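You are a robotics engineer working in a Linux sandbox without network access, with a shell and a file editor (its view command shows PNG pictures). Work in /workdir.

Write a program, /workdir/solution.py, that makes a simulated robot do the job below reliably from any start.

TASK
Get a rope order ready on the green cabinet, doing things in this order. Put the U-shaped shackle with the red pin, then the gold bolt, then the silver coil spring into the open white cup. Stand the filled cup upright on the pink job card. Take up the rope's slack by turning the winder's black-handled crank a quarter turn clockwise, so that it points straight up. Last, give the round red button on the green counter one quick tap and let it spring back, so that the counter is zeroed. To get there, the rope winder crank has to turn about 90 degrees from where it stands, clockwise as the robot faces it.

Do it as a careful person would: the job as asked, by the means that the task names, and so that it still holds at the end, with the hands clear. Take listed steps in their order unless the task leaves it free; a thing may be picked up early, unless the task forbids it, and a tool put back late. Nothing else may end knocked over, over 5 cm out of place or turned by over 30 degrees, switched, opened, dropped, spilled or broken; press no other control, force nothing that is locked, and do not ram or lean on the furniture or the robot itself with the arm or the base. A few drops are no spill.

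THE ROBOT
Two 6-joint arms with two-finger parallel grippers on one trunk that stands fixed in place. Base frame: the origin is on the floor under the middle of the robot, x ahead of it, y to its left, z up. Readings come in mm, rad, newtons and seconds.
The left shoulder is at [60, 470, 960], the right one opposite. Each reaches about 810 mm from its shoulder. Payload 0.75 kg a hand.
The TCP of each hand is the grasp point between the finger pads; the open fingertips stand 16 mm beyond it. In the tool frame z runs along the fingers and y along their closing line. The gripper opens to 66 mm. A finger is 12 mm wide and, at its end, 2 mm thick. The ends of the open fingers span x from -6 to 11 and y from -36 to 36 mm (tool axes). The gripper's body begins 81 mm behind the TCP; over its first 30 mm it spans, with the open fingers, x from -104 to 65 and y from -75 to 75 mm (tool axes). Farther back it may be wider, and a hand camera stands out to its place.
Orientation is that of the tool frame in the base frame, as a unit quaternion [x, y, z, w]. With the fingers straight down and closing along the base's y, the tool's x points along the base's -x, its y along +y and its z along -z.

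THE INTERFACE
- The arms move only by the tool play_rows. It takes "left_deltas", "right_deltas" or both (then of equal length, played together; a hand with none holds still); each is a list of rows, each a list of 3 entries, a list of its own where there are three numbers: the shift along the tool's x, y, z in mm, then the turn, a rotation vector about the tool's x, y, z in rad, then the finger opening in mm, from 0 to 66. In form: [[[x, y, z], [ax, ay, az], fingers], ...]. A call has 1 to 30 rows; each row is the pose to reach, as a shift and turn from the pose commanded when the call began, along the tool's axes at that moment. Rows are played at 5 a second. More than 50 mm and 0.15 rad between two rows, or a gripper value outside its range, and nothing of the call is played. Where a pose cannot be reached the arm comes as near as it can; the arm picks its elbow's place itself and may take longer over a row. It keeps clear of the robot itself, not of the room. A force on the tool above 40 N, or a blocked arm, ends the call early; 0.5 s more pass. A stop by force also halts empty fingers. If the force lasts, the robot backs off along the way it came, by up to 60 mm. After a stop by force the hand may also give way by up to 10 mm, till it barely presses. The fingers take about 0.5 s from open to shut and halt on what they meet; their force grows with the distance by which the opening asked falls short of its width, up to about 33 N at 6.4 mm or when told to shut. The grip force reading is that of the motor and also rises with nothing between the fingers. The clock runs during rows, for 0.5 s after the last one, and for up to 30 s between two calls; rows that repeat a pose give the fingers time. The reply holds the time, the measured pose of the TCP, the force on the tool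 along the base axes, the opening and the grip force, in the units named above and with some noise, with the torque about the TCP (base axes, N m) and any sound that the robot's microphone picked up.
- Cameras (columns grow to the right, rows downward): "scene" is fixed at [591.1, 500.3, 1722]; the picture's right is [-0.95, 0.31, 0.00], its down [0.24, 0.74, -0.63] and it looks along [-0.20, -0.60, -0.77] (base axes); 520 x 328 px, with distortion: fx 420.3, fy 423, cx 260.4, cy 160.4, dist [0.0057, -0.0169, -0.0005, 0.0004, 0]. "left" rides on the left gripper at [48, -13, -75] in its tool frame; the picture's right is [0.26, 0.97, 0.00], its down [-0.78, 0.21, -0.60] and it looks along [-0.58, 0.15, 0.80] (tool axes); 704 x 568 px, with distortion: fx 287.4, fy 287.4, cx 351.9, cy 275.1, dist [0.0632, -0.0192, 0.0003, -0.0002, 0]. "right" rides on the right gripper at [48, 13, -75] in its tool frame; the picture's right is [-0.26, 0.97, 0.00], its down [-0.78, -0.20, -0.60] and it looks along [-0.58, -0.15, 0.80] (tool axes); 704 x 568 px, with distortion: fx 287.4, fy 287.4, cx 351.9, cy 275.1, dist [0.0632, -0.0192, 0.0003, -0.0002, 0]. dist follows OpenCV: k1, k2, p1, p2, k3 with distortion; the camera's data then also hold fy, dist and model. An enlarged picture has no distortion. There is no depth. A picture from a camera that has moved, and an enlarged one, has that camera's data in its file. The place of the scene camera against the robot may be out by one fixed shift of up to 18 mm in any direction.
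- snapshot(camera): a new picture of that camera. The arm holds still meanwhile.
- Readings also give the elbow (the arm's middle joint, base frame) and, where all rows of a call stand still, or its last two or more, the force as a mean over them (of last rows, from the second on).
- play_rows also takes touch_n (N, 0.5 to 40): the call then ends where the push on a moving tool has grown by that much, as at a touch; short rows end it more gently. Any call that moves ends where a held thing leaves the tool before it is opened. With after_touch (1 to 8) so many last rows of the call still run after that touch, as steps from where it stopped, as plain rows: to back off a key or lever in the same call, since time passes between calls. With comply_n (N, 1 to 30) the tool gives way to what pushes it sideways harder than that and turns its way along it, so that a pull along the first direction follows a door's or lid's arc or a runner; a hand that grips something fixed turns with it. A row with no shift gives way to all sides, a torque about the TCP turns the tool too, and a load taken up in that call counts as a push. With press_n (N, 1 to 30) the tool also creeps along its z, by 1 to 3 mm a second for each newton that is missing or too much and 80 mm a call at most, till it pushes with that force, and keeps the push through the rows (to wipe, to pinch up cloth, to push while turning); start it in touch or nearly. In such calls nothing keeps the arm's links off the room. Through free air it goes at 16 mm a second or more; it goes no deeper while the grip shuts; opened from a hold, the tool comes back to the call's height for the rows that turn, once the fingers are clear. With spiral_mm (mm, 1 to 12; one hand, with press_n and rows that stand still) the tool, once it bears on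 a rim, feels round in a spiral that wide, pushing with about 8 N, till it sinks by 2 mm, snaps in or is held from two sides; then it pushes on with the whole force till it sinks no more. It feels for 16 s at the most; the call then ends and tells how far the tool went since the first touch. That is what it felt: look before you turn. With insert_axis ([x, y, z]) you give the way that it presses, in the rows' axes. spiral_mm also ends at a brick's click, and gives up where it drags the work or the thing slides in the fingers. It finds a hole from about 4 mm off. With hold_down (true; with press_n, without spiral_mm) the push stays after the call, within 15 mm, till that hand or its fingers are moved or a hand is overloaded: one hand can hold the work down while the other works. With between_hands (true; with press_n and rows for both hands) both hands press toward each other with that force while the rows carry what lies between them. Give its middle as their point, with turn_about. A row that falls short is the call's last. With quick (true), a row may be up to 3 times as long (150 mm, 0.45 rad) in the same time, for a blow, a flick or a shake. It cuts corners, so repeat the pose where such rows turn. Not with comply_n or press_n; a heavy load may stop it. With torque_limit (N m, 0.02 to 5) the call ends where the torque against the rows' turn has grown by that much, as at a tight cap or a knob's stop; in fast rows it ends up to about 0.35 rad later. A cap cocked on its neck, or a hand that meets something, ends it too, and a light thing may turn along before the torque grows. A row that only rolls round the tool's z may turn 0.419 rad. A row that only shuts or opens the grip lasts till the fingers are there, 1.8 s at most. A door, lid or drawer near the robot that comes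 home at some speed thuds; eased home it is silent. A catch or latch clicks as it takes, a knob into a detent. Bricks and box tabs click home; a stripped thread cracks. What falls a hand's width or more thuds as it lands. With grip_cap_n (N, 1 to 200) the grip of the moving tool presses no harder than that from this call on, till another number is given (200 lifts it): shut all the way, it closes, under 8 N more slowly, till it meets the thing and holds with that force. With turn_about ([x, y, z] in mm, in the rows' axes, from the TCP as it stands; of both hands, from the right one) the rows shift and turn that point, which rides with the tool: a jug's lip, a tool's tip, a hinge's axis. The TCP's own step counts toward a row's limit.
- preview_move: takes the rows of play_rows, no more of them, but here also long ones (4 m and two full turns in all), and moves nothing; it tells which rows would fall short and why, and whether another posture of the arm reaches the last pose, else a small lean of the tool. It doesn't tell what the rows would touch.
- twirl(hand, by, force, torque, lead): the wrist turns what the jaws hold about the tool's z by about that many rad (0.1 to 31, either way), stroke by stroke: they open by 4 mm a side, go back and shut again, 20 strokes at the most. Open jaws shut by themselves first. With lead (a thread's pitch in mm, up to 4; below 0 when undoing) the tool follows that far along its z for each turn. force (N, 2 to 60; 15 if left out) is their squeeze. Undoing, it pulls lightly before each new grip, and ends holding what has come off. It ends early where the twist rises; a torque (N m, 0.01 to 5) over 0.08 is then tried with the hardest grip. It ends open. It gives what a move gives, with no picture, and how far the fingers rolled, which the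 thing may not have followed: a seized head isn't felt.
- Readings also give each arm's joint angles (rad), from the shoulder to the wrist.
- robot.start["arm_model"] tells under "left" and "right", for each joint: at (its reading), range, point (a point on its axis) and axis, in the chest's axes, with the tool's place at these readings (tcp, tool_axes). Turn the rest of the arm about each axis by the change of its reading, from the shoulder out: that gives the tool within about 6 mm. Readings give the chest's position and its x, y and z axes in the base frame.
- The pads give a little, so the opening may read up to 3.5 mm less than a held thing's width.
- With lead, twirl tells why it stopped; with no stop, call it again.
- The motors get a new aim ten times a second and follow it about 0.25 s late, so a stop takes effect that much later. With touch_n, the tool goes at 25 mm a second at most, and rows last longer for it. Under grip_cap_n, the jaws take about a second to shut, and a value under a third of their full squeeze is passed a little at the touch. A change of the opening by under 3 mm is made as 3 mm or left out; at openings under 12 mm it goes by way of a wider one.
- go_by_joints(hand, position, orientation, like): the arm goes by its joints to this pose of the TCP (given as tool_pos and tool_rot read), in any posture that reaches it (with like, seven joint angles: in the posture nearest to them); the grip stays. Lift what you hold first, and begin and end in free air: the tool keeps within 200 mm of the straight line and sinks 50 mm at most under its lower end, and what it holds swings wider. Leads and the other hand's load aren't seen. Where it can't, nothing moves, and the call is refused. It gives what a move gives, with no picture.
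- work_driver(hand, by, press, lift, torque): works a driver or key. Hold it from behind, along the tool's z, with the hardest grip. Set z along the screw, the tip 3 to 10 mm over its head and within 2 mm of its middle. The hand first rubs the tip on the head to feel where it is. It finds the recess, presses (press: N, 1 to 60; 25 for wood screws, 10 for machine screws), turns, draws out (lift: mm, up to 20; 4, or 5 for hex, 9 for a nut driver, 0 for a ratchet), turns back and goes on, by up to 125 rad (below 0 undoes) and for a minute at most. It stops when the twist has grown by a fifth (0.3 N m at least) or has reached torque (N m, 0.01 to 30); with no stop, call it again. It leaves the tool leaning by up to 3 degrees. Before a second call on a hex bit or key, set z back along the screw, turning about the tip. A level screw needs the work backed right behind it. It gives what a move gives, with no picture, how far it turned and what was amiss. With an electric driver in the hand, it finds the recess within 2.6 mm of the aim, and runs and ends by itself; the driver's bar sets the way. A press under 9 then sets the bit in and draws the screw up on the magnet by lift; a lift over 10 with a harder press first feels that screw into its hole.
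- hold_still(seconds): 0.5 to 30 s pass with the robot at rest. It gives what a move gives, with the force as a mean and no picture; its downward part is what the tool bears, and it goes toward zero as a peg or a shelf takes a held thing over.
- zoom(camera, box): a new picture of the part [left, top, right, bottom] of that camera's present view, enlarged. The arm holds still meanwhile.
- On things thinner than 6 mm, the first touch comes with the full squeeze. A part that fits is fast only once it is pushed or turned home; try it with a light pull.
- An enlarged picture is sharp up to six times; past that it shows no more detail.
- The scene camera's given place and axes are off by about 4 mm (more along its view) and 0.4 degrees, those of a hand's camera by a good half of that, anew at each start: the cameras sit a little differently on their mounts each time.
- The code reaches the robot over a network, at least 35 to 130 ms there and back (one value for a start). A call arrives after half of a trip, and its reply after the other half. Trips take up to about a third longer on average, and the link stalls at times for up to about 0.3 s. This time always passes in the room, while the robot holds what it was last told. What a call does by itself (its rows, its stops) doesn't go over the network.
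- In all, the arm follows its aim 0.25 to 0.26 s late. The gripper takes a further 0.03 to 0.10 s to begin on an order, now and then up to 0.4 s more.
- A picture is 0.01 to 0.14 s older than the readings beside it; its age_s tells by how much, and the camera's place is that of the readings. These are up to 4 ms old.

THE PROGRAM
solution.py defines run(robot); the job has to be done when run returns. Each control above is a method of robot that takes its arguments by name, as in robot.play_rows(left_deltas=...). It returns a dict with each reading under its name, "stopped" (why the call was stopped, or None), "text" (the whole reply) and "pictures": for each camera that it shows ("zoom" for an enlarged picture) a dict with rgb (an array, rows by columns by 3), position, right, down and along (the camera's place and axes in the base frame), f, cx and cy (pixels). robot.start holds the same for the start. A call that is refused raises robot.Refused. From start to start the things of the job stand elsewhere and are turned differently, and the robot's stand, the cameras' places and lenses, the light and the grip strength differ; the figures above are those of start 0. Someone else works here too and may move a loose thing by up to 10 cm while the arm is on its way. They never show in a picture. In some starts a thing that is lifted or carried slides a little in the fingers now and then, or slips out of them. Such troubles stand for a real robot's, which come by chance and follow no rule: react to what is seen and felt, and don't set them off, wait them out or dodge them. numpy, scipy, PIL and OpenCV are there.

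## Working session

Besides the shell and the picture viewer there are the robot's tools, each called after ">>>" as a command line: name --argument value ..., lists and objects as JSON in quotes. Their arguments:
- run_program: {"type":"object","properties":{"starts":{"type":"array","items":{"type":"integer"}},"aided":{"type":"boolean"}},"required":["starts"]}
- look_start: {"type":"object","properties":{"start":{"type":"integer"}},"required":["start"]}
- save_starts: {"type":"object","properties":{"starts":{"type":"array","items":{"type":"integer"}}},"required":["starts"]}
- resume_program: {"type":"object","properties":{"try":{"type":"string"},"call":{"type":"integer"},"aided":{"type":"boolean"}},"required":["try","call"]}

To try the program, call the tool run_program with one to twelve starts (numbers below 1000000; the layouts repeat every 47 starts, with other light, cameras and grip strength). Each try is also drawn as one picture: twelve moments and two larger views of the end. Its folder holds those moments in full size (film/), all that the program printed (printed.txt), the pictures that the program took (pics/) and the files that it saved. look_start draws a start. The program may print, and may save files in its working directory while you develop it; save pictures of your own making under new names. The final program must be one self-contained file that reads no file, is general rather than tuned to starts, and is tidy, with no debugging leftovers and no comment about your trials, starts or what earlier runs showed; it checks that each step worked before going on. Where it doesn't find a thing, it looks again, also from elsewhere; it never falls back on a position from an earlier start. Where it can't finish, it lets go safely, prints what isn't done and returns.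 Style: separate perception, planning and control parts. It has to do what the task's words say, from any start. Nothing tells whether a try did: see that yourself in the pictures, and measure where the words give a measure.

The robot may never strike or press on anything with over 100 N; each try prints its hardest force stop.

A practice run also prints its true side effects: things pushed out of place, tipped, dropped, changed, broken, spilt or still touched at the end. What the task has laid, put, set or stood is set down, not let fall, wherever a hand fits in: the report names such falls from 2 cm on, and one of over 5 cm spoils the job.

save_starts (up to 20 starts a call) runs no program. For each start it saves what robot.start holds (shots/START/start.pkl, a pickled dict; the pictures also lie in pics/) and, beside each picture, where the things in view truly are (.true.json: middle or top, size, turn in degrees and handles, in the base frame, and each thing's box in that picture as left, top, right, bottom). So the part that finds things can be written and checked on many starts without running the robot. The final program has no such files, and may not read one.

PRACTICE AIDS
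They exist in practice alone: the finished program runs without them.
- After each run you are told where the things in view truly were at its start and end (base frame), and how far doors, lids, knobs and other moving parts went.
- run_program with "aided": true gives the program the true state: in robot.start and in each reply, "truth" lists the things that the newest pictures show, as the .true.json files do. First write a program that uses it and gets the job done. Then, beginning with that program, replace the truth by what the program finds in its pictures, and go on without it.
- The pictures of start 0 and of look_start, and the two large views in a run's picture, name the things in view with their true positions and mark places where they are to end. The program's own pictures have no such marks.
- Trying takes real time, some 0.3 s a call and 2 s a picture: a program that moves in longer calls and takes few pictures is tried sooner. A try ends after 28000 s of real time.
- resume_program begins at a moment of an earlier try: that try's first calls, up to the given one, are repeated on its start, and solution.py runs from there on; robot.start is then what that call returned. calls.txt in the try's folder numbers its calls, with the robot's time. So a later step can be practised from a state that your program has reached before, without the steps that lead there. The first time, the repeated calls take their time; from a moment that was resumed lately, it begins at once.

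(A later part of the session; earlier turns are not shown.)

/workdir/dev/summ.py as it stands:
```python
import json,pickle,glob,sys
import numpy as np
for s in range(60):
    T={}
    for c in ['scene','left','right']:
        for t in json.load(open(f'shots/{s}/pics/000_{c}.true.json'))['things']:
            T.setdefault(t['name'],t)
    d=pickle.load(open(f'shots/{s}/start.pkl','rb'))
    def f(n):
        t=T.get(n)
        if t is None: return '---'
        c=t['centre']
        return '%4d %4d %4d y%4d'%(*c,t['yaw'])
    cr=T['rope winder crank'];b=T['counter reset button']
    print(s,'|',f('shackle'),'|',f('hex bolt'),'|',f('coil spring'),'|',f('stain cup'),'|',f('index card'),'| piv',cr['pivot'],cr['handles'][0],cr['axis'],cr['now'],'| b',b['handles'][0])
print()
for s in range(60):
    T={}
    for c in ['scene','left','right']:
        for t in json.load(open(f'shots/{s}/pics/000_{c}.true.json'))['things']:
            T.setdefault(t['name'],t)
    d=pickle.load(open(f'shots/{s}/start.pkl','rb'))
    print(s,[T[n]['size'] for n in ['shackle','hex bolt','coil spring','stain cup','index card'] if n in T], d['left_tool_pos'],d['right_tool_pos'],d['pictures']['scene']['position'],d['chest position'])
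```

```bash
cd /workdir; sed -i "s/cr=T\['rope winder crank'\];b=T\['counter reset button'\]/cr=T['rope winder crank'];b=T.get('counter reset button',{'handles':[None]})/" dev/summ.py; python3 dev/summ.py
```

```text
0 |  440 -313  885 y -47 |  448 -235  891 y -24 |  498 -103  889 y   3 |  682 -168  910 y  93 |  595 -354  881 y -91 | piv [520.0, 10.0, 1050.0] [475.0, 80.0, 1050.0] [1.0, 0.0, 0.0] 90.0 | b [505.0, 195.0, 935.0]
1 |  331 -324  885 y 169 |  347 -224  891 y -38 |  330  -84  889 y -35 |  492  -99  910 y  55 |  460 -250  881 y  90 | piv [470.0, 60.0, 1050.0] [425.0, 130.0, 1050.0] [1.0, 0.0, 0.0] 90.0 | b [455.0, 245.0, 935.0]
2 |  388 -381  885 y 132 |  432 -289  891 y  66 |  390 -177  889 y-134 |  678 -226  910 y  11 |  530 -412  881 y 108 | piv [520.0, -40.0, 1050.0] [475.0, 30.0, 1050.0] [1.0, 0.0, 0.0] 90.0 | b None
3 |  386 -195  885 y -24 |  369 -311  891 y  79 |  430  -55  889 y 157 |  631 -183  910 y 167 |  557 -359  881 y-112 | piv [520.0, 10.0, 1050.0] [475.0, 80.0, 1050.0] [1.0, 0.0, 0.0] 90.0 | b [505.0, 195.0, 935.0]
4 |  431 -334  885 y-110 |  500 -190  891 y-146 |  471   57  889 y -92 |  659 -158  910 y -95 |  570 -290  881 y-108 | piv [570.0, 60.0, 1050.0] [525.0, 130.0, 1050.0] [1.0, 0.0, 0.0] 90.0 | b [555.0, 245.0, 935.0]
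5 |  401 -323  885 y 138 |  375 -214  891 y 178 |  364 -104  889 y  69 |  564 -143  910 y  13 |  529 -335  881 y 122 | piv [470.0, 10.0, 1050.0] [425.0, 80.0, 1050.0] [1.0, 0.0, 0.0] 90.0 | b [455.0, 195.0, 935.0]
6 |  358 -218  885 y 113 |  331  -64  891 y  -5 |  422  -17  889 y 104 |  624  -17  910 y 154 |  477 -225  881 y -35 | piv [470.0, 160.0, 1050.0] [425.0, 230.0, 1050.0] [1.0, 0.0, 0.0] 90.0 | b [455.0, 345.0, 935.0]
7 |  343 -245  885 y-126 |  327 -100  891 y 123 |  357  101  889 y  29 |  454  -60  910 y 129 |  445 -257  881 y  79 | piv [420.0, 110.0, 1050.0] [375.0, 180.0, 1050.0] [1.0, 0.0, 0.0] 90.0 | b [405.0, 295.0, 935.0]
8 |  296 -237  885 y-106 |  325 -154  891 y  66 |  372  -23  889 y  -4 |  496  -74  910 y -85 |  442 -268  881 y  98 | piv [420.0, 110.0, 1050.0] [375.0, 180.0, 1050.0] [1.0, 0.0, 0.0] 90.0 | b [405.0, 295.0, 935.0]
9 |  429 -186  885 y 178 |  405 -106  891 y -47 |  385  129  889 y -26 |  612  -51  910 y -72 |  551 -275  881 y-155 | piv [520.0, 110.0, 1050.0] [475.0, 180.0, 1050.0] [1.0, 0.0, 0.0] 90.0 | b [505.0, 295.0, 935.0]
10 |  422 -376  885 y-132 |  405 -197  891 y -86 |  468  -83  889 y -16 |  582 -161  910 y-161 |  545 -311  881 y  81 | piv [520.0, 10.0, 1050.0] [475.0, 80.0, 1050.0] [1.0, 0.0, 0.0] 90.0 | b [505.0, 195.0, 935.0]
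11 |  388 -268  885 y -32 |  434 -145  891 y-123 |  440  -77  889 y-137 |  584  -51  910 y-142 |  526 -277  881 y 163 | piv [520.0, 110.0, 1050.0] [475.0, 180.0, 1050.0] [1.0, 0.0, 0.0] 90.0 | b [505.0, 295.0, 935.0]
12 |  447 -417  885 y 132 |  486 -334  891 y  34 |  426  -45  889 y  49 |  516 -191  910 y  25 |  571 -382  881 y -87 | piv [520.0, -40.0, 1050.0] [475.0, 30.0, 1050.0] [1.0, 0.0, 0.0] 90.0 | b None
13 |  430 -327  885 y 107 |  379 -244  891 y  19 |  440  -53  889 y  26 |  516 -196  910 y-174 |  530 -319  881 y  90 | piv [520.0, 60.0, 1050.0] [475.0, 130.0, 1050.0] [1.0, 0.0, 0.0] 90.0 | b [505.0, 245.0, 935.0]
14 |  348 -296  885 y  -7 |  293  -75  891 y  38 |  282   71  889 y -99 |  533  -58  910 y  -7 |  369 -183  881 y  14 | piv [420.0, 110.0, 1050.0] [375.0, 180.0, 1050.0] [1.0, 0.0, 0.0] 90.0 | b [405.0, 295.0, 935.0]
15 |  385 -324  885 y -19 |  437 -213  891 y -63 |  509 -159  889 y-137 |  616 -174  910 y 176 |  572 -370  881 y  48 | piv [520.0, 10.0, 1050.0] [475.0, 80.0, 1050.0] [1.0, 0.0, 0.0] 90.0 | b [505.0, 195.0, 935.0]
16 |  516 -655  885 y-163 |  324 -492  891 y-153 |  444 -373  889 y-145 |  593 -431  910 y-171 |  518 -567  881 y-178 | piv [470.0, -240.0, 1050.0] [425.0, -170.0, 1050.0] [1.0, 0.0, 0.0] 90.0 | b [455.0, -55.0, 935.0]
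17 |  443 -214  885 y-124 |  508  -76  891 y  73 |  395   59  889 y 149 |  618  -49  910 y -30 |  541 -264  881 y  79 | piv [520.0, 110.0, 1050.0] [475.0, 180.0, 1050.0] [1.0, 0.0, 0.0] 90.0 | b [505.0, 295.0, 935.0]
18 |  387 -229  885 y  69 |  388 -119  891 y 132 |  377  -33  889 y-139 |  636  -41  910 y 108 |  490 -268  881 y  59 | piv [520.0, 110.0, 1050.0] [475.0, 180.0, 1050.0] [1.0, 0.0, 0.0] 90.0 | b [505.0, 295.0, 935.0]
19 |  403 -442  885 y-175 |  386 -318  891 y 155 |  443 -110  889 y -32 |  595 -277  910 y 178 |  545 -424  881 y  93 | piv [520.0, -40.0, 1050.0] [475.0, 30.0, 1050.0] [1.0, 0.0, 0.0] 90.0 | b None
20 |  349 -221  885 y -28 |  283 -126  891 y -51 |  357 -115  889 y  88 |  570  -48  910 y-170 |  465 -247  881 y-111 | piv [420.0, 110.0, 1050.0] [375.0, 180.0, 1050.0] [1.0, 0.0, 0.0] 90.0 | b None
21 |  428 -203  885 y  33 |  397 -111  891 y 134 |  381   81  889 y -91 |  558  -95  910 y -63 |  475 -309  881 y -89 | piv [520.0, 60.0, 1050.0] [475.0, 130.0, 1050.0] [1.0, 0.0, 0.0] 90.0 | b [505.0, 245.0, 935.0]
22 |  389 -358  885 y  79 |  407 -184  891 y -61 |  381  -50  889 y  17 |  585 -169  910 y-164 |  547 -325  881 y -88 | piv [520.0, 10.0, 1050.0] [475.0, 80.0, 1050.0] [1.0, 0.0, 0.0] 90.0 | b None
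23 |  428 -365  885 y-135 |  448 -199  891 y  67 |  515 -152  889 y  -8 |  675 -247  910 y 123 |  530 -392  881 y  90 | piv [520.0, -40.0, 1050.0] [475.0, 30.0, 1050.0] [1.0, 0.0, 0.0] 90.0 | b None
24 |  380 -422  885 y -75 |  388 -293  891 y 151 |  421 -201  889 y -66 |  535 -297  910 y  32 |  520 -429  881 y-173 | piv [520.0, -40.0, 1050.0] [475.0, 30.0, 1050.0] [1.0, 0.0, 0.0] 90.0 | b None
25 |  283 -206  885 y  86 |  279  -63  891 y 121 |  310   22  889 y-147 |  525  -64  910 y-103 |  378 -243  881 y-111 | piv [420.0, 110.0, 1050.0] [375.0, 180.0, 1050.0] [1.0, 0.0, 0.0] 90.0 | b [405.0, 295.0, 935.0]
26 |  323 -358  885 y-102 |  324 -273  891 y  46 |  359  -65  889 y-129 |  547 -217  910 y -30 |  430 -349  881 y  90 | piv [420.0, 10.0, 1050.0] [375.0, 80.0, 1050.0] [1.0, 0.0, 0.0] 90.0 | b [405.0, 195.0, 935.0]
27 |  357 -282  885 y -76 |  278 -247  891 y  76 |  345   -5  889 y 141 |  501 -140  910 y-177 |  468 -292  881 y -67 | piv [420.0, 10.0, 1050.0] [375.0, 80.0, 1050.0] [1.0, 0.0, 0.0] 90.0 | b [405.0, 195.0, 935.0]
28 |  349 -302  885 y  -1 |  368 -225  891 y  -8 |  504  -66  890 y  47 |  626 -143  910 y 169 |  480 -305  881 y  93 | piv [470.0, 60.0, 1050.0] [425.0, 130.0, 1050.0] [1.0, 0.0, 0.0] 90.0 | b [455.0, 245.0, 935.0]
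29 |  327 -296  885 y 143 |  266  -10  891 y  89 |  372   22  889 y -25 |  546  -59  910 y 103 |  389 -131  881 y 122 | piv [420.0, 110.0, 1050.0] [375.0, 180.0, 1050.0] [1.0, 0.0, 0.0] 90.0 | b [405.0, 295.0, 935.0]
30 |  431 -228  885 y -27 |  454 -152  891 y 150 |  477    7  889 y -52 |  588    8  910 y-162 |  567 -222  881 y-114 | piv [570.0, 160.0, 1050.0] [525.0, 230.0, 1050.0] [1.0, 0.0, 0.0] 90.0 | b [555.0, 345.0, 935.0]
31 |  441 -361  885 y 139 |  391 -285  891 y-174 |  453   -2  889 y-126 |  615 -180  910 y  88 |  568 -343  881 y 114 | piv [520.0, 10.0, 1050.0] [475.0, 80.0, 1050.0] [1.0, 0.0, 0.0] 90.0 | b [505.0, 195.0, 935.0]
32 |  391 -359  885 y  42 |  383 -204  891 y-163 |  397  -66  889 y  36 |  603 -152  910 y 101 |  523 -354  881 y 120 | piv [520.0, 10.0, 1050.0] [475.0, 80.0, 1050.0] [1.0, 0.0, 0.0] 90.0 | b [505.0, 195.0, 935.0]
33 |  276 -387  885 y 167 |  276 -244  891 y -41 |  423 -218  889 y  12 |  581 -146  910 y -69 |  463 -325  881 y  91 | piv [420.0, 10.0, 1050.0] [375.0, 80.0, 1050.0] [1.0, 0.0, 0.0] 90.0 | b [405.0, 195.0, 935.0]
34 |  396 -181  885 y -91 |  439  -55  891 y  79 |  484  -89  889 y -86 |  600  -58  910 y  24 |  473 -229  881 y-102 | piv [520.0, 110.0, 1050.0] [475.0, 180.0, 1050.0] [1.0, 0.0, 0.0] 90.0 | b [505.0, 295.0, 935.0]
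35 |  367 -365  885 y-137 |  291  -76  891 y -81 |  371  -38  889 y-157 |  537 -170  910 y  -3 |  471 -334  881 y 103 | piv [420.0, 10.0, 1050.0] [375.0, 80.0, 1050.0] [1.0, 0.0, 0.0] 90.0 | b [405.0, 195.0, 935.0]
36 |  407 -276  885 y -56 |  441 -178  891 y 176 |  396   95  889 y  65 |  511  -84  910 y-104 |  530 -235  881 y  90 | piv [520.0, 110.0, 1050.0] [475.0, 180.0, 1050.0] [1.0, 0.0, 0.0] 90.0 | b [505.0, 295.0, 935.0]
37 |  437 -407  885 y  73 |  494 -351  891 y  88 |  433 -328  889 y -42 |  705 -310  910 y-108 |  580 -434  881 y  90 | piv [570.0, -40.0, 1050.0] [525.0, 30.0, 1050.0] [1.0, 0.0, 0.0] 90.0 | b [555.0, 145.0, 935.0]
38 |  467 -276  885 y  58 |  390 -288  891 y-115 |  413    8  889 y-101 |  592 -180  910 y -20 |  583 -374  881 y -99 | piv [520.0, 10.0, 1050.0] [475.0, 80.0, 1050.0] [1.0, 0.0, 0.0] 90.0 | b [505.0, 195.0, 935.0]
39 |  319 -300  885 y -10 |  302 -194  891 y  64 |  416 -216  889 y  58 |  561 -158  910 y -60 |  407 -342  881 y 103 | piv [420.0, 10.0, 1050.0] [375.0, 80.0, 1050.0] [1.0, 0.0, 0.0] 90.0 | b [405.0, 195.0, 935.0]
40 |  490   25  885 y  97 |  376  -31  891 y-177 |  464  141  889 y  37 |  665   43  910 y -62 |  573 -162  881 y 113 | piv [520.0, 210.0, 1050.0] [475.0, 280.0, 1050.0] [1.0, 0.0, 0.0] 90.0 | b [505.0, 395.0, 935.0]
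41 |  427 -317  885 y 179 |  445 -141  891 y   8 |  490   42  889 y 158 |  569 -123  910 y -10 |  534 -319  881 y -75 | piv [570.0, 60.0, 1050.0] [525.0, 130.0, 1050.0] [1.0, 0.0, 0.0] 90.0 | b [555.0, 245.0, 935.0]
42 |  437 -233  885 y 172 |  378  -68  891 y-156 |  421    6  889 y  61 |  650 -106  910 y -24 |  579 -314  881 y  87 | piv [520.0, 60.0, 1050.0] [475.0, 130.0, 1050.0] [1.0, 0.0, 0.0] 90.0 | b [505.0, 245.0, 935.0]
43 |  442 -311  885 y -93 |  461 -180  891 y  39 |  373 -165  889 y  61 |  655 -130  910 y -77 |  584 -310  881 y-165 | piv [520.0, 60.0, 1050.0] [475.0, 130.0, 1050.0] [1.0, 0.0, 0.0] 90.0 | b [505.0, 245.0, 935.0]
44 |  371 -300  885 y -35 |  332 -186  891 y  74 |  298   79  889 y -23 |  588  -50  910 y  18 |  446 -177  881 y   4 | piv [420.0, 110.0, 1050.0] [375.0, 180.0, 1050.0] [1.0, 0.0, 0.0] 90.0 | b [405.0, 295.0, 935.0]
45 |  299 -344  885 y -61 |  340 -255  891 y -92 |  277 -131  889 y  80 |  581 -272  910 y 172 |  432 -329  881 y -82 | piv [420.0, 10.0, 1050.0] [375.0, 80.0, 1050.0] [1.0, 0.0, 0.0] 90.0 | b [405.0, 195.0, 935.0]
46 |  336 -201  885 y -36 |  443  -11  891 y-108 |  377   89  889 y 105 |  604  -19  910 y 105 |  483 -232  881 y  88 | piv [470.0, 160.0, 1050.0] [425.0, 230.0, 1050.0] [1.0, 0.0, 0.0] 90.0 | b [455.0, 345.0, 935.0]
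47 |  440 -313  885 y -47 |  448 -235  891 y -24 |  498 -103  889 y   3 |  682 -168  910 y  93 |  595 -354  881 y -91 | piv [520.0, 10.0, 1050.0] [475.0, 80.0, 1050.0] [1.0, 0.0, 0.0] 90.0 | b [505.0, 195.0, 935.0]
48 |  331 -324  885 y 169 |  347 -224  891 y -38 |  330  -84  889 y -35 |  492  -99  910 y  55 |  460 -250  881 y  90 | piv [470.0, 60.0, 1050.0] [425.0, 130.0, 1050.0] [1.0, 0.0, 0.0] 90.0 | b [455.0, 245.0, 935.0]
49 |  388 -381  885 y 132 |  432 -289  891 y  66 |  390 -177  889 y-134 |  678 -226  910 y  11 |  530 -412  881 y 108 | piv [520.0, -40.0, 1050.0] [475.0, 30.0, 1050.0] [1.0, 0.0, 0.0] 90.0 | b [505.0, 145.0, 935.0]
50 |  386 -195  885 y -24 |  369 -311  891 y  79 |  430  -55  889 y 157 |  631 -183  910 y 167 |  557 -359  881 y-112 | piv [520.0, 10.0, 1050.0] [475.0, 80.0, 1050.0] [1.0, 0.0, 0.0] 90.0 | b [505.0, 195.0, 935.0]
51 |  431 -334  885 y-110 |  500 -190  891 y-146 |  471   57  889 y -92 |  659 -158  910 y -95 |  570 -290  881 y-108 | piv [570.0, 60.0, 1050.0] [525.0, 130.0, 1050.0] [1.0, 0.0, 0.0] 90.0 | b [555.0, 245.0, 935.0]
52 |  401 -323  885 y 138 |  375 -214  891 y 178 |  364 -104  889 y  69 |  564 -143  910 y  13 |  529 -335  881 y 122 | piv [470.0, 10.0, 1050.0] [425.0, 80.0, 1050.0] [1.0, 0.0, 0.0] 90.0 | b [455.0, 195.0, 935.0]
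53 |  358 -218  885 y 113 |  331  -64  891 y  -5 |  422  -17  889 y 104 |  624  -17  910 y 154 |  477 -225  881 y -35 | piv [470.0, 160.0, 1050.0] [425.0, 230.0, 1050.0] [1.0, 0.0, 0.0] 90.0 | b [455.0, 345.0, 935.0]
54 |  343 -245  885 y-126 |  327 -100  891 y 123 |  357  101  889 y  29 |  454  -60  910 y 129 |  445 -257  881 y  79 | piv [420.0, 110.0, 1050.0] [375.0, 180.0, 1050.0] [1.0, 0.0, 0.0] 90.0 | b [405.0, 295.0, 935.0]
55 |  296 -237  885 y-106 |  325 -154  891 y  66 |  372  -23  889 y  -4 |  496  -74  910 y -85 |  442 -268  881 y  98 | piv [420.0, 110.0, 1050.0] [375.0, 180.0, 1050.0] [1.0, 0.0, 0.0] 90.0 | b [405.0, 295.0, 935.0]
56 |  429 -186  885 y 178 |  405 -106  891 y -47 |  385  129  889 y -26 |  612  -51  910 y -72 |  551 -275  881 y-155 | piv [520.0, 110.0, 1050.0] [475.0, 180.0, 1050.0] [1.0, 0.0, 0.0] 90.0 | b [505.0, 295.0, 935.0]
57 |  422 -376  885 y-132 |  405 -197  891 y -86 |  468  -83  889 y -16 |  582 -161  910 y-161 |  545 -311  881 y  81 | piv [520.0, 10.0, 1050.0] [475.0, 80.0, 1050.0] [1.0, 0.0, 0.0] 90.0 | b [505.0, 195.0, 935.0]
58 |  388 -268  885 y -32 |  434 -145  891 y-123 |  440  -77  889 y-137 |  584  -51  910 y-142 |  526 -277  881 y 163 | piv [520.0, 110.0, 1050.0] [475.0, 180.0, 1050.0] [1.0, 0.0, 0.0] 90.0 | b [505.0, 295.0, 935.0]
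59 |  447 -417  885 y 132 |  486 -334  891 y  34 |  426  -45  889 y  49 |  516 -191  910 y  25 |  571 -382  881 y -87 | piv [520.0, -40.0, 1050.0] [475.0, 30.0, 1050.0] [1.0, 0.0, 0.0] 90.0 | b [505.0, 145.0, 935.0]

0 [[61.0, 52.0, 12.0], [63.0, 19.0, 22.0], [56.0, 21.0, 21.0], [110.0, 105.0, 60.0], [127.0, 76.0, 2.0]] [277.2, 85.4, 1155.1] [291.8, -200.3, 1156.1] [ 591.1  500.3 1722. ] [-0.1, 0.0, 959.9]
1 [[61.0, 52.0, 12.0], [63.0, 19.0, 22.0], [56.0, 21.0, 21.0], [110.0, 105.0, 60.0], [127.0, 76.0, 2.0]] [269.2, 109.8, 1155.4] [254.5, -138.9, 1155.9] [ 465.3 -662.  1621.2] [0.0, 0.0, 960.2]
2 [[61.0, 52.0, 12.0], [63.0, 19.0, 22.0], [56.0, 21.0, 21.0], [110.0, 105.0, 60.0], [127.0, 76.0, 2.0]] [293.1, 411.1, 1158.1] [293.5, -198.4, 1156.2] [   19.6 -1433.   1913.3] [-0.2, 0.0, 960.1]
3 [[61.0, 52.0, 12.0], [63.0, 19.0, 22.0], [56.0, 21.0, 21.0], [110.0, 105.0, 60.0], [127.0, 76.0, 2.0]] [275.0, 93.8, 1155.2] [300.0, -188.9, 1155.5] [ 458.2 -766.6 1634.5] [0.0, -0.0, 960.2]
4 [[61.0, 52.0, 12.0], [63.0, 19.0, 22.0], [56.0, 21.0, 21.0], [110.0, 105.0, 60.0], [127.0, 76.0, 2.0]] [268.6, 109.8, 1155.1] [307.4, -177.2, 1156.3] [ 351.3  620.1 1595.4] [-0.1, -0.0, 959.9]
5 [[61.0, 52.0, 12.0], [63.0, 19.0, 22.0], [56.0, 21.0, 21.0], [110.0, 105.0, 60.0], [127.0, 76.0, 2.0]] [280.4, 75.7, 1154.7] [309.2, -173.4, 1155.6] [ 485.2 -775.2 2070.5] [-0.1, -0.1, 960.0]
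6 [[61.0, 52.0, 12.0], [63.0, 19.0, 22.0], [56.0, 21.0, 21.0], [110.0, 105.0, 60.0], [127.0, 76.0, 2.0]] [280.5, 217.4, 1156.0] [275.9, -90.5, 1155.3] [ 418.8  626.8 1700.3] [-0.0, -0.0, 960.3]
7 [[61.0, 52.0, 12.0], [63.0, 19.0, 22.0], [56.0, 21.0, 21.0], [110.0, 105.0, 60.0], [127.0, 76.0, 2.0]] [288.9, 205.2, 1155.7] [276.6, -88.4, 1155.3] [ 413.9 -591.6 1662.1] [0.0, -0.0, 960.1]
8 [[61.0, 52.0, 12.0], [63.0, 19.0, 22.0], [56.0, 21.0, 21.0], [110.0, 105.0, 60.0], [127.0, 76.0, 2.0]] [258.4, 131.8, 1156.1] [268.6, -109.5, 1155.5] [ 359.5  582.5 1676.3] [-0.1, -0.1, 960.1]
9 [[61.0, 52.0, 12.0], [63.0, 19.0, 22.0], [56.0, 21.0, 21.0], [110.0, 105.0, 60.0], [127.0, 76.0, 2.0]] [264.3, 120.8, 1155.2] [276.3, -89.4, 1154.7] [ 273.5 -705.6 1548.5] [-0.1, -0.1, 960.0]
10 [[61.0, 52.0, 12.0], [63.0, 19.0, 22.0], [56.0, 21.0, 21.0], [110.0, 105.0, 60.0], [127.0, 76.0, 2.0]] [273.2, 100.3, 1155.3] [308.6, -173.7, 1155.9] [  216.9 -1098.6  1711.5] [0.0, 0.1, 960.1]
11 [[61.0, 52.0, 12.0], [63.0, 19.0, 22.0], [56.0, 21.0, 21.0], [110.0, 105.0, 60.0], [127.0, 76.0, 2.0]] [270.9, 105.0, 1155.4] [265.8, -116.4, 1155.6] [ 198.1  658.4 1556.6] [0.1, 0.1, 959.9]
12 [[61.0, 52.0, 12.0], [63.0, 19.0, 22.0], [56.0, 21.0, 21.0], [110.0, 105.0, 60.0], [127.0, 76.0, 2.0]] [292.9, 411.0, 1158.2] [291.0, -202.0, 1156.3] [ 575.5 -583.8 1802.1] [0.0, -0.1, 960.0]
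13 [[61.0, 52.0, 12.0], [63.0, 19.0, 22.0], [56.0, 21.0, 21.0], [110.0, 105.0, 60.0], [127.0, 76.0, 2.0]] [272.9, 98.5, 1154.9] [308.8, -174.5, 1155.3] [ 566.1  470.9 1724.4] [0.1, 0.1, 959.9]
14 [[61.0, 52.0, 12.0], [63.0, 19.0, 22.0], [56.0, 21.0, 21.0], [110.0, 105.0, 60.0], [127.0, 76.0, 2.0]] [301.7, 186.4, 1156.2] [300.4, -469.9, 1158.1] [ 474.6  540.3 1707.3] [-0.2, 0.0, 960.0]
15 [[61.0, 52.0, 12.0], [63.0, 19.0, 22.0], [56.0, 21.0, 21.0], [110.0, 105.0, 60.0], [127.0, 76.0, 2.0]] [276.4, 88.7, 1155.1] [255.6, -137.5, 1156.1] [ 561.8  436.4 1754.8] [-0.2, 0.1, 959.9]
16 [[61.0, 52.0, 12.0], [63.0, 19.0, 22.0], [56.0, 21.0, 21.0], [110.0, 105.0, 60.0], [127.0, 76.0, 2.0]] [395.7, 470.6, 1037.1] [244.9, -377.2, 1157.4] [ -51.  -676.8 1855.9] [-0.1, -0.0, 960.0]
17 [[61.0, 52.0, 12.0], [63.0, 19.0, 22.0], [56.0, 21.0, 21.0], [110.0, 105.0, 60.0], [127.0, 76.0, 2.0]] [307.7, 177.0, 1155.7] [281.1, -73.3, 1154.1] [ 333.4 -919.8 1865.4] [-0.2, -0.0, 960.1]
18 [[61.0, 52.0, 12.0], [63.0, 19.0, 22.0], [56.0, 21.0, 21.0], [110.0, 105.0, 60.0], [127.0, 76.0, 2.0]] [308.0, 176.1, 1155.8] [280.4, -76.8, 1154.9] [  220.2 -1020.2  1734.8] [0.1, -0.1, 960.0]
19 [[61.0, 52.0, 12.0], [63.0, 19.0, 22.0], [56.0, 21.0, 21.0], [110.0, 105.0, 60.0], [127.0, 76.0, 2.0]] [293.5, 410.4, 1182.9] [290.1, -204.2, 1186.7] [ 184.3 -825.8 1553.3] [-0.1, -0.2, 960.2]
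20 [[61.0, 52.0, 12.0], [63.0, 19.0, 22.0], [56.0, 21.0, 21.0], [110.0, 105.0, 60.0], [127.0, 76.0, 2.0]] [268.1, 111.9, 1155.8] [266.7, -114.3, 1155.3] [-486.1  866.3 2165. ] [0.1, -0.0, 959.9]
21 [[61.0, 52.0, 12.0], [63.0, 19.0, 22.0], [56.0, 21.0, 21.0], [110.0, 105.0, 60.0], [127.0, 76.0, 2.0]] [271.5, 103.3, 1155.0] [270.1, -106.2, 1154.7] [ 284.1 -763.5 1523.7] [0.1, 0.1, 959.9]
22 [[61.0, 52.0, 12.0], [63.0, 19.0, 22.0], [56.0, 21.0, 21.0], [110.0, 105.0, 60.0], [127.0, 76.0, 2.0]] [300.2, 470.4, 1158.0] [296.9, -193.3, 1155.9] [ 568.3 -551.3 1775.5] [-0.1, 0.0, 960.1]
23 [[61.0, 52.0, 12.0], [63.0, 19.0, 22.0], [56.0, 21.0, 21.0], [110.0, 105.0, 60.0], [127.0, 76.0, 2.0]] [293.5, 411.0, 1185.4] [281.1, -216.2, 1188.3] [ 488.6 -816.5 1540.6] [0.0, 0.0, 960.0]
24 [[61.0, 52.0, 12.0], [63.0, 19.0, 22.0], [56.0, 21.0, 21.0], [110.0, 105.0, 60.0], [127.0, 76.0, 2.0]] [293.3, 411.0, 1157.8] [307.6, -283.2, 1156.9] [ 472.7 -588.4 1823.4] [-0.0, 0.2, 960.0]
25 [[61.0, 52.0, 12.0], [63.0, 19.0, 22.0], [56.0, 21.0, 21.0], [110.0, 105.0, 60.0], [127.0, 76.0, 2.0]] [302.0, 186.3, 1156.0] [300.5, -469.7, 1158.1] [-162.3 -602.9 1642. ] [0.0, -0.0, 959.9]
26 [[61.0, 52.0, 12.0], [63.0, 19.0, 22.0], [56.0, 21.0, 21.0], [110.0, 105.0, 60.0], [127.0, 76.0, 2.0]] [300.1, 468.9, 1158.7] [291.5, -201.9, 1156.7] [ 394.5 -778.6 1532.5] [-0.1, 0.0, 960.0]
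27 [[61.0, 52.0, 12.0], [63.0, 19.0, 22.0], [56.0, 21.0, 21.0], [110.0, 105.0, 60.0], [127.0, 76.0, 2.0]] [281.1, 72.9, 1154.3] [258.6, -132.3, 1155.7] [ 443.7 -675.7 1630.4] [-0.0, 0.0, 960.0]
28 [[61.0, 52.0, 12.0], [63.0, 19.0, 22.0], [56.0, 21.0, 21.0], [110.0, 105.0, 60.0], [127.0, 76.0, 2.0]] [273.2, 98.9, 1155.0] [305.7, -180.0, 1156.0] [ 124.2 -507.3 1786.6] [0.0, -0.0, 960.0]
29 [[61.0, 52.0, 12.0], [63.0, 19.0, 22.0], [56.0, 21.0, 21.0], [110.0, 105.0, 60.0], [127.0, 76.0, 2.0]] [308.3, 175.8, 1155.6] [300.5, -469.9, 1158.4] [ 476.9  486.5 1750.4] [0.1, -0.1, 959.8]
30 [[61.0, 52.0, 12.0], [63.0, 19.0, 22.0], [56.0, 21.0, 21.0], [110.0, 105.0, 60.0], [127.0, 76.0, 2.0]] [304.6, 181.8, 1155.8] [300.4, -470.2, 1157.9] [ 581.3  504.2 1757.8] [-0.1, 0.1, 959.9]
31 [[61.0, 52.0, 12.0], [63.0, 19.0, 22.0], [56.0, 21.0, 21.0], [110.0, 105.0, 60.0], [127.0, 76.0, 2.0]] [280.9, 73.7, 1154.0] [256.4, -134.7, 1156.4] [ 183.4 -675.1 1671.9] [0.0, 0.0, 960.2]
32 [[61.0, 52.0, 12.0], [63.0, 19.0, 22.0], [56.0, 21.0, 21.0], [110.0, 105.0, 60.0], [127.0, 76.0, 2.0]] [276.4, 88.3, 1154.6] [255.2, -138.1, 1155.6] [ 467.5  443.9 1755.8] [0.0, -0.1, 960.1]
33 [[61.0, 52.0, 12.0], [63.0, 19.0, 22.0], [56.0, 21.0, 21.0], [110.0, 105.0, 60.0], [127.0, 76.0, 2.0]] [280.6, 76.0, 1154.7] [280.5, -216.4, 1156.4] [ 455.5  441.3 1797.4] [0.0, -0.1, 959.8]
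34 [[61.0, 52.0, 12.0], [63.0, 19.0, 22.0], [56.0, 21.0, 21.0], [110.0, 105.0, 60.0], [127.0, 76.0, 2.0]] [261.6, 125.8, 1155.8] [300.1, -469.9, 1157.9] [ 185.6  612.  1602.9] [0.0, 0.0, 959.9]
35 [[61.0, 52.0, 12.0], [63.0, 19.0, 22.0], [56.0, 21.0, 21.0], [110.0, 105.0, 60.0], [127.0, 76.0, 2.0]] [275.3, 92.0, 1155.8] [296.5, -194.6, 1182.1] [ 347.1 -813.4 1541. ] [-0.0, 0.0, 960.0]
36 [[61.0, 52.0, 12.0], [63.0, 19.0, 22.0], [56.0, 21.0, 21.0], [110.0, 105.0, 60.0], [127.0, 76.0, 2.0]] [255.2, 137.6, 1156.0] [300.3, -470.2, 1158.4] [ 397.4  471.7 1760.3] [0.0, 0.1, 959.9]
37 [[61.0, 52.0, 12.0], [63.0, 19.0, 22.0], [56.0, 21.0, 21.0], [110.0, 105.0, 60.0], [127.0, 76.0, 2.0]] [292.9, 411.1, 1158.3] [303.1, -289.4, 1156.9] [ 177.9  760.5 2043.1] [-0.1, 0.0, 960.1]
38 [[61.0, 52.0, 12.0], [63.0, 19.0, 22.0], [56.0, 21.0, 21.0], [110.0, 105.0, 60.0], [127.0, 76.0, 2.0]] [270.8, 106.2, 1154.9] [294.2, -197.2, 1155.9] [ 472.2 -782.  1615.9] [-0.1, 0.1, 960.1]
39 [[61.0, 52.0, 12.0], [63.0, 19.0, 22.0], [56.0, 21.0, 21.0], [110.0, 105.0, 60.0], [127.0, 76.0, 2.0]] [275.5, 93.1, 1155.0] [301.2, -186.8, 1155.7] [ 122.5 -767.4 2085.3] [0.2, -0.1, 959.9]
40 [[61.0, 52.0, 12.0], [63.0, 19.0, 22.0], [56.0, 21.0, 21.0], [110.0, 105.0, 60.0], [127.0, 76.0, 2.0]] [310.3, 280.4, 1156.4] [300.6, -470.1, 1158.4] [ 368.6 -739.4 1647.6] [-0.1, 0.0, 960.0]
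41 [[61.0, 52.0, 12.0], [63.0, 19.0, 22.0], [56.0, 21.0, 21.0], [110.0, 105.0, 60.0], [127.0, 76.0, 2.0]] [260.2, 129.4, 1155.4] [256.3, -136.8, 1177.7] [ 165.5 -977.4 1793.5] [-0.1, -0.1, 960.0]
42 [[61.0, 52.0, 12.0], [63.0, 19.0, 22.0], [56.0, 21.0, 21.0], [110.0, 105.0, 60.0], [127.0, 76.0, 2.0]] [255.1, 138.9, 1155.8] [271.9, -102.2, 1155.2] [ 306.3 -779.4 1555.2] [0.0, -0.1, 959.9]
43 [[61.0, 52.0, 12.0], [63.0, 19.0, 22.0], [56.0, 21.0, 21.0], [110.0, 105.0, 60.0], [127.0, 76.0, 2.0]] [268.3, 111.2, 1155.1] [302.7, -183.8, 1156.0] [ 406.3 -780.4 1543. ] [0.1, -0.0, 959.9]
44 [[61.0, 52.0, 12.0], [63.0, 19.0, 22.0], [56.0, 21.0, 21.0], [110.0, 105.0, 60.0], [127.0, 76.0, 2.0]] [294.8, 197.6, 1156.3] [271.0, -103.3, 1155.7] [ 353.9 -769.7 1530.3] [-0.0, -0.0, 960.2]
45 [[61.0, 52.0, 12.0], [63.0, 19.0, 22.0], [56.0, 21.0, 21.0], [110.0, 105.0, 60.0], [127.0, 76.0, 2.0]] [300.0, 469.0, 1158.5] [305.2, -181.0, 1156.4] [-244.5 -316.  1693.5] [0.1, -0.1, 959.8]
46 [[61.0, 52.0, 12.0], [63.0, 19.0, 22.0], [56.0, 21.0, 21.0], [110.0, 105.0, 60.0], [127.0, 76.0, 2.0]] [287.6, 207.5, 1156.4] [300.7, -470.0, 1158.3] [ 331.8  653.3 1643.2] [-0.1, 0.0, 960.0]
47 [[61.0, 52.0, 12.0], [63.0, 19.0, 22.0], [56.0, 21.0, 21.0], [110.0, 105.0, 60.0], [127.0, 76.0, 2.0]] [271.2, 103.7, 1155.4] [304.7, -181.1, 1156.0] [ 437.  -750.9 1667.3] [0.0, 0.1, 959.9]
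48 [[61.0, 52.0, 12.0], [63.0, 19.0, 22.0], [56.0, 21.0, 21.0], [110.0, 105.0, 60.0], [127.0, 76.0, 2.0]] [280.9, 75.1, 1155.0] [255.6, -136.9, 1155.4] [ 505.8  578.3 1613.1] [-0.1, 0.1, 960.0]
49 [[61.0, 52.0, 12.0], [63.0, 19.0, 22.0], [56.0, 21.0, 21.0], [110.0, 105.0, 60.0], [127.0, 76.0, 2.0]] [293.1, 411.0, 1157.9] [274.9, -223.3, 1156.3] [ 160.   503.9 1786.9] [-0.0, -0.0, 959.9]
50 [[61.0, 52.0, 12.0], [63.0, 19.0, 22.0], [56.0, 21.0, 21.0], [110.0, 105.0, 60.0], [127.0, 76.0, 2.0]] [273.5, 98.3, 1155.0] [300.4, -188.5, 1155.6] [ 411.7  493.3 1721.9] [-0.1, 0.2, 960.0]
51 [[61.0, 52.0, 12.0], [63.0, 19.0, 22.0], [56.0, 21.0, 21.0], [110.0, 105.0, 60.0], [127.0, 76.0, 2.0]] [278.8, 79.8, 1154.4] [262.3, -125.1, 1156.0] [ 567.6  463.8 1751.4] [-0.2, 0.2, 959.9]
52 [[61.0, 52.0, 12.0], [63.0, 19.0, 22.0], [56.0, 21.0, 21.0], [110.0, 105.0, 60.0], [127.0, 76.0, 2.0]] [271.5, 103.3, 1155.4] [255.0, -138.7, 1155.6] [  121.3 -1112.5  1672.6] [0.1, 0.0, 960.0]
53 [[61.0, 52.0, 12.0], [63.0, 19.0, 22.0], [56.0, 21.0, 21.0], [110.0, 105.0, 60.0], [127.0, 76.0, 2.0]] [309.6, 173.2, 1156.2] [300.5, -470.3, 1158.5] [ 282.  -861.5 2068.1] [-0.0, -0.0, 959.7]
54 [[61.0, 52.0, 12.0], [63.0, 19.0, 22.0], [56.0, 21.0, 21.0], [110.0, 105.0, 60.0], [127.0, 76.0, 2.0]] [304.2, 181.2, 1155.8] [278.6, -82.6, 1155.4] [ 447.4 -620.7 1621.9] [0.1, 0.1, 960.2]
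55 [[61.0, 52.0, 12.0], [63.0, 19.0, 22.0], [56.0, 21.0, 21.0], [110.0, 105.0, 60.0], [127.0, 76.0, 2.0]] [307.4, 176.3, 1155.8] [275.4, -91.9, 1155.0] [ 220.  -746.6 1504.9] [-0.2, -0.0, 960.1]
56 [[61.0, 52.0, 12.0], [63.0, 19.0, 22.0], [56.0, 21.0, 21.0], [110.0, 105.0, 60.0], [127.0, 76.0, 2.0]] [261.8, 126.2, 1155.4] [279.3, -79.7, 1154.6] [ 291.3 -714.1 1540.4] [0.1, 0.0, 960.0]
57 [[61.0, 52.0, 12.0], [63.0, 19.0, 22.0], [56.0, 21.0, 21.0], [110.0, 105.0, 60.0], [127.0, 76.0, 2.0]] [279.5, 80.7, 1155.1] [297.9, -192.0, 1183.8] [ 537.7 -721.2 1638.4] [0.1, 0.0, 959.9]
58 [[61.0, 52.0, 12.0], [63.0, 19.0, 22.0], [56.0, 21.0, 21.0], [110.0, 105.0, 60.0], [127.0, 76.0, 2.0]] [268.5, 110.8, 1155.1] [263.2, -122.8, 1155.4] [ 521.   744.7 2001.9] [0.1, 0.0, 959.9]
59 [[61.0, 52.0, 12.0], [63.0, 19.0, 22.0], [56.0, 21.0, 21.0], [110.0, 105.0, 60.0], [127.0, 76.0, 2.0]] [292.8, 411.1, 1158.4] [306.0, -178.5, 1155.7] [-275.4 -700.8 1952.8] [0.1, -0.0, 960.0]
```

```bash
cd /workdir; cat > dev/sheet.py <<'E'
import sys,cv2,numpy as np
def sheet(files,out,cols=4,w=500,labels=None):
    ims=[]
    for i,f in enumerate(files):
        im=cv2.imread(f) if isinstance(f,str) else f
        h=int(im.shape[0]*w/im.shape[1])
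        im=cv2.resize(im,(w,h),interpolation=cv2.INTER_AREA if w<im.shape[1] else cv2.INTER_CUBIC)
        cv2.putText(im,labels[i] if labels else f,(4,16),0,0.5,(0,255,255),1)
        ims.append(im)
    H=max(i.shape[0] for i in ims)
    ims=[np.pad(i,((0,H-i.shape[0]),(0,0),(0,0))) for i in ims]
    while len(ims)%cols: ims.append(np.zeros_like(ims[0]))
    cv2.imwrite(out,np.vstack([np.hstack(ims[i:i+cols]) for i in range(0,len(ims),cols)]))
if __name__=='__main__':
    sheet(sys.argv[4:],sys.argv[1],int(sys.argv[2]),int(sys.argv[3]))
E
python3 dev/sheet.py view/s1.png 4 500 $(for i in $(seq 0 19); do echo shots/$i/pics/000_scene.png; done)
python3 dev/sheet.py view/r1.png 4 500 $(for i in $(seq 0 11); do echo shots/$i/pics/000_right.png; done)
python3 dev/sheet.py view/l1.png 4 500 $(for i in $(seq 0 11); do echo shots/$i/pics/000_left.png; done)
```

```text
(no output)
```

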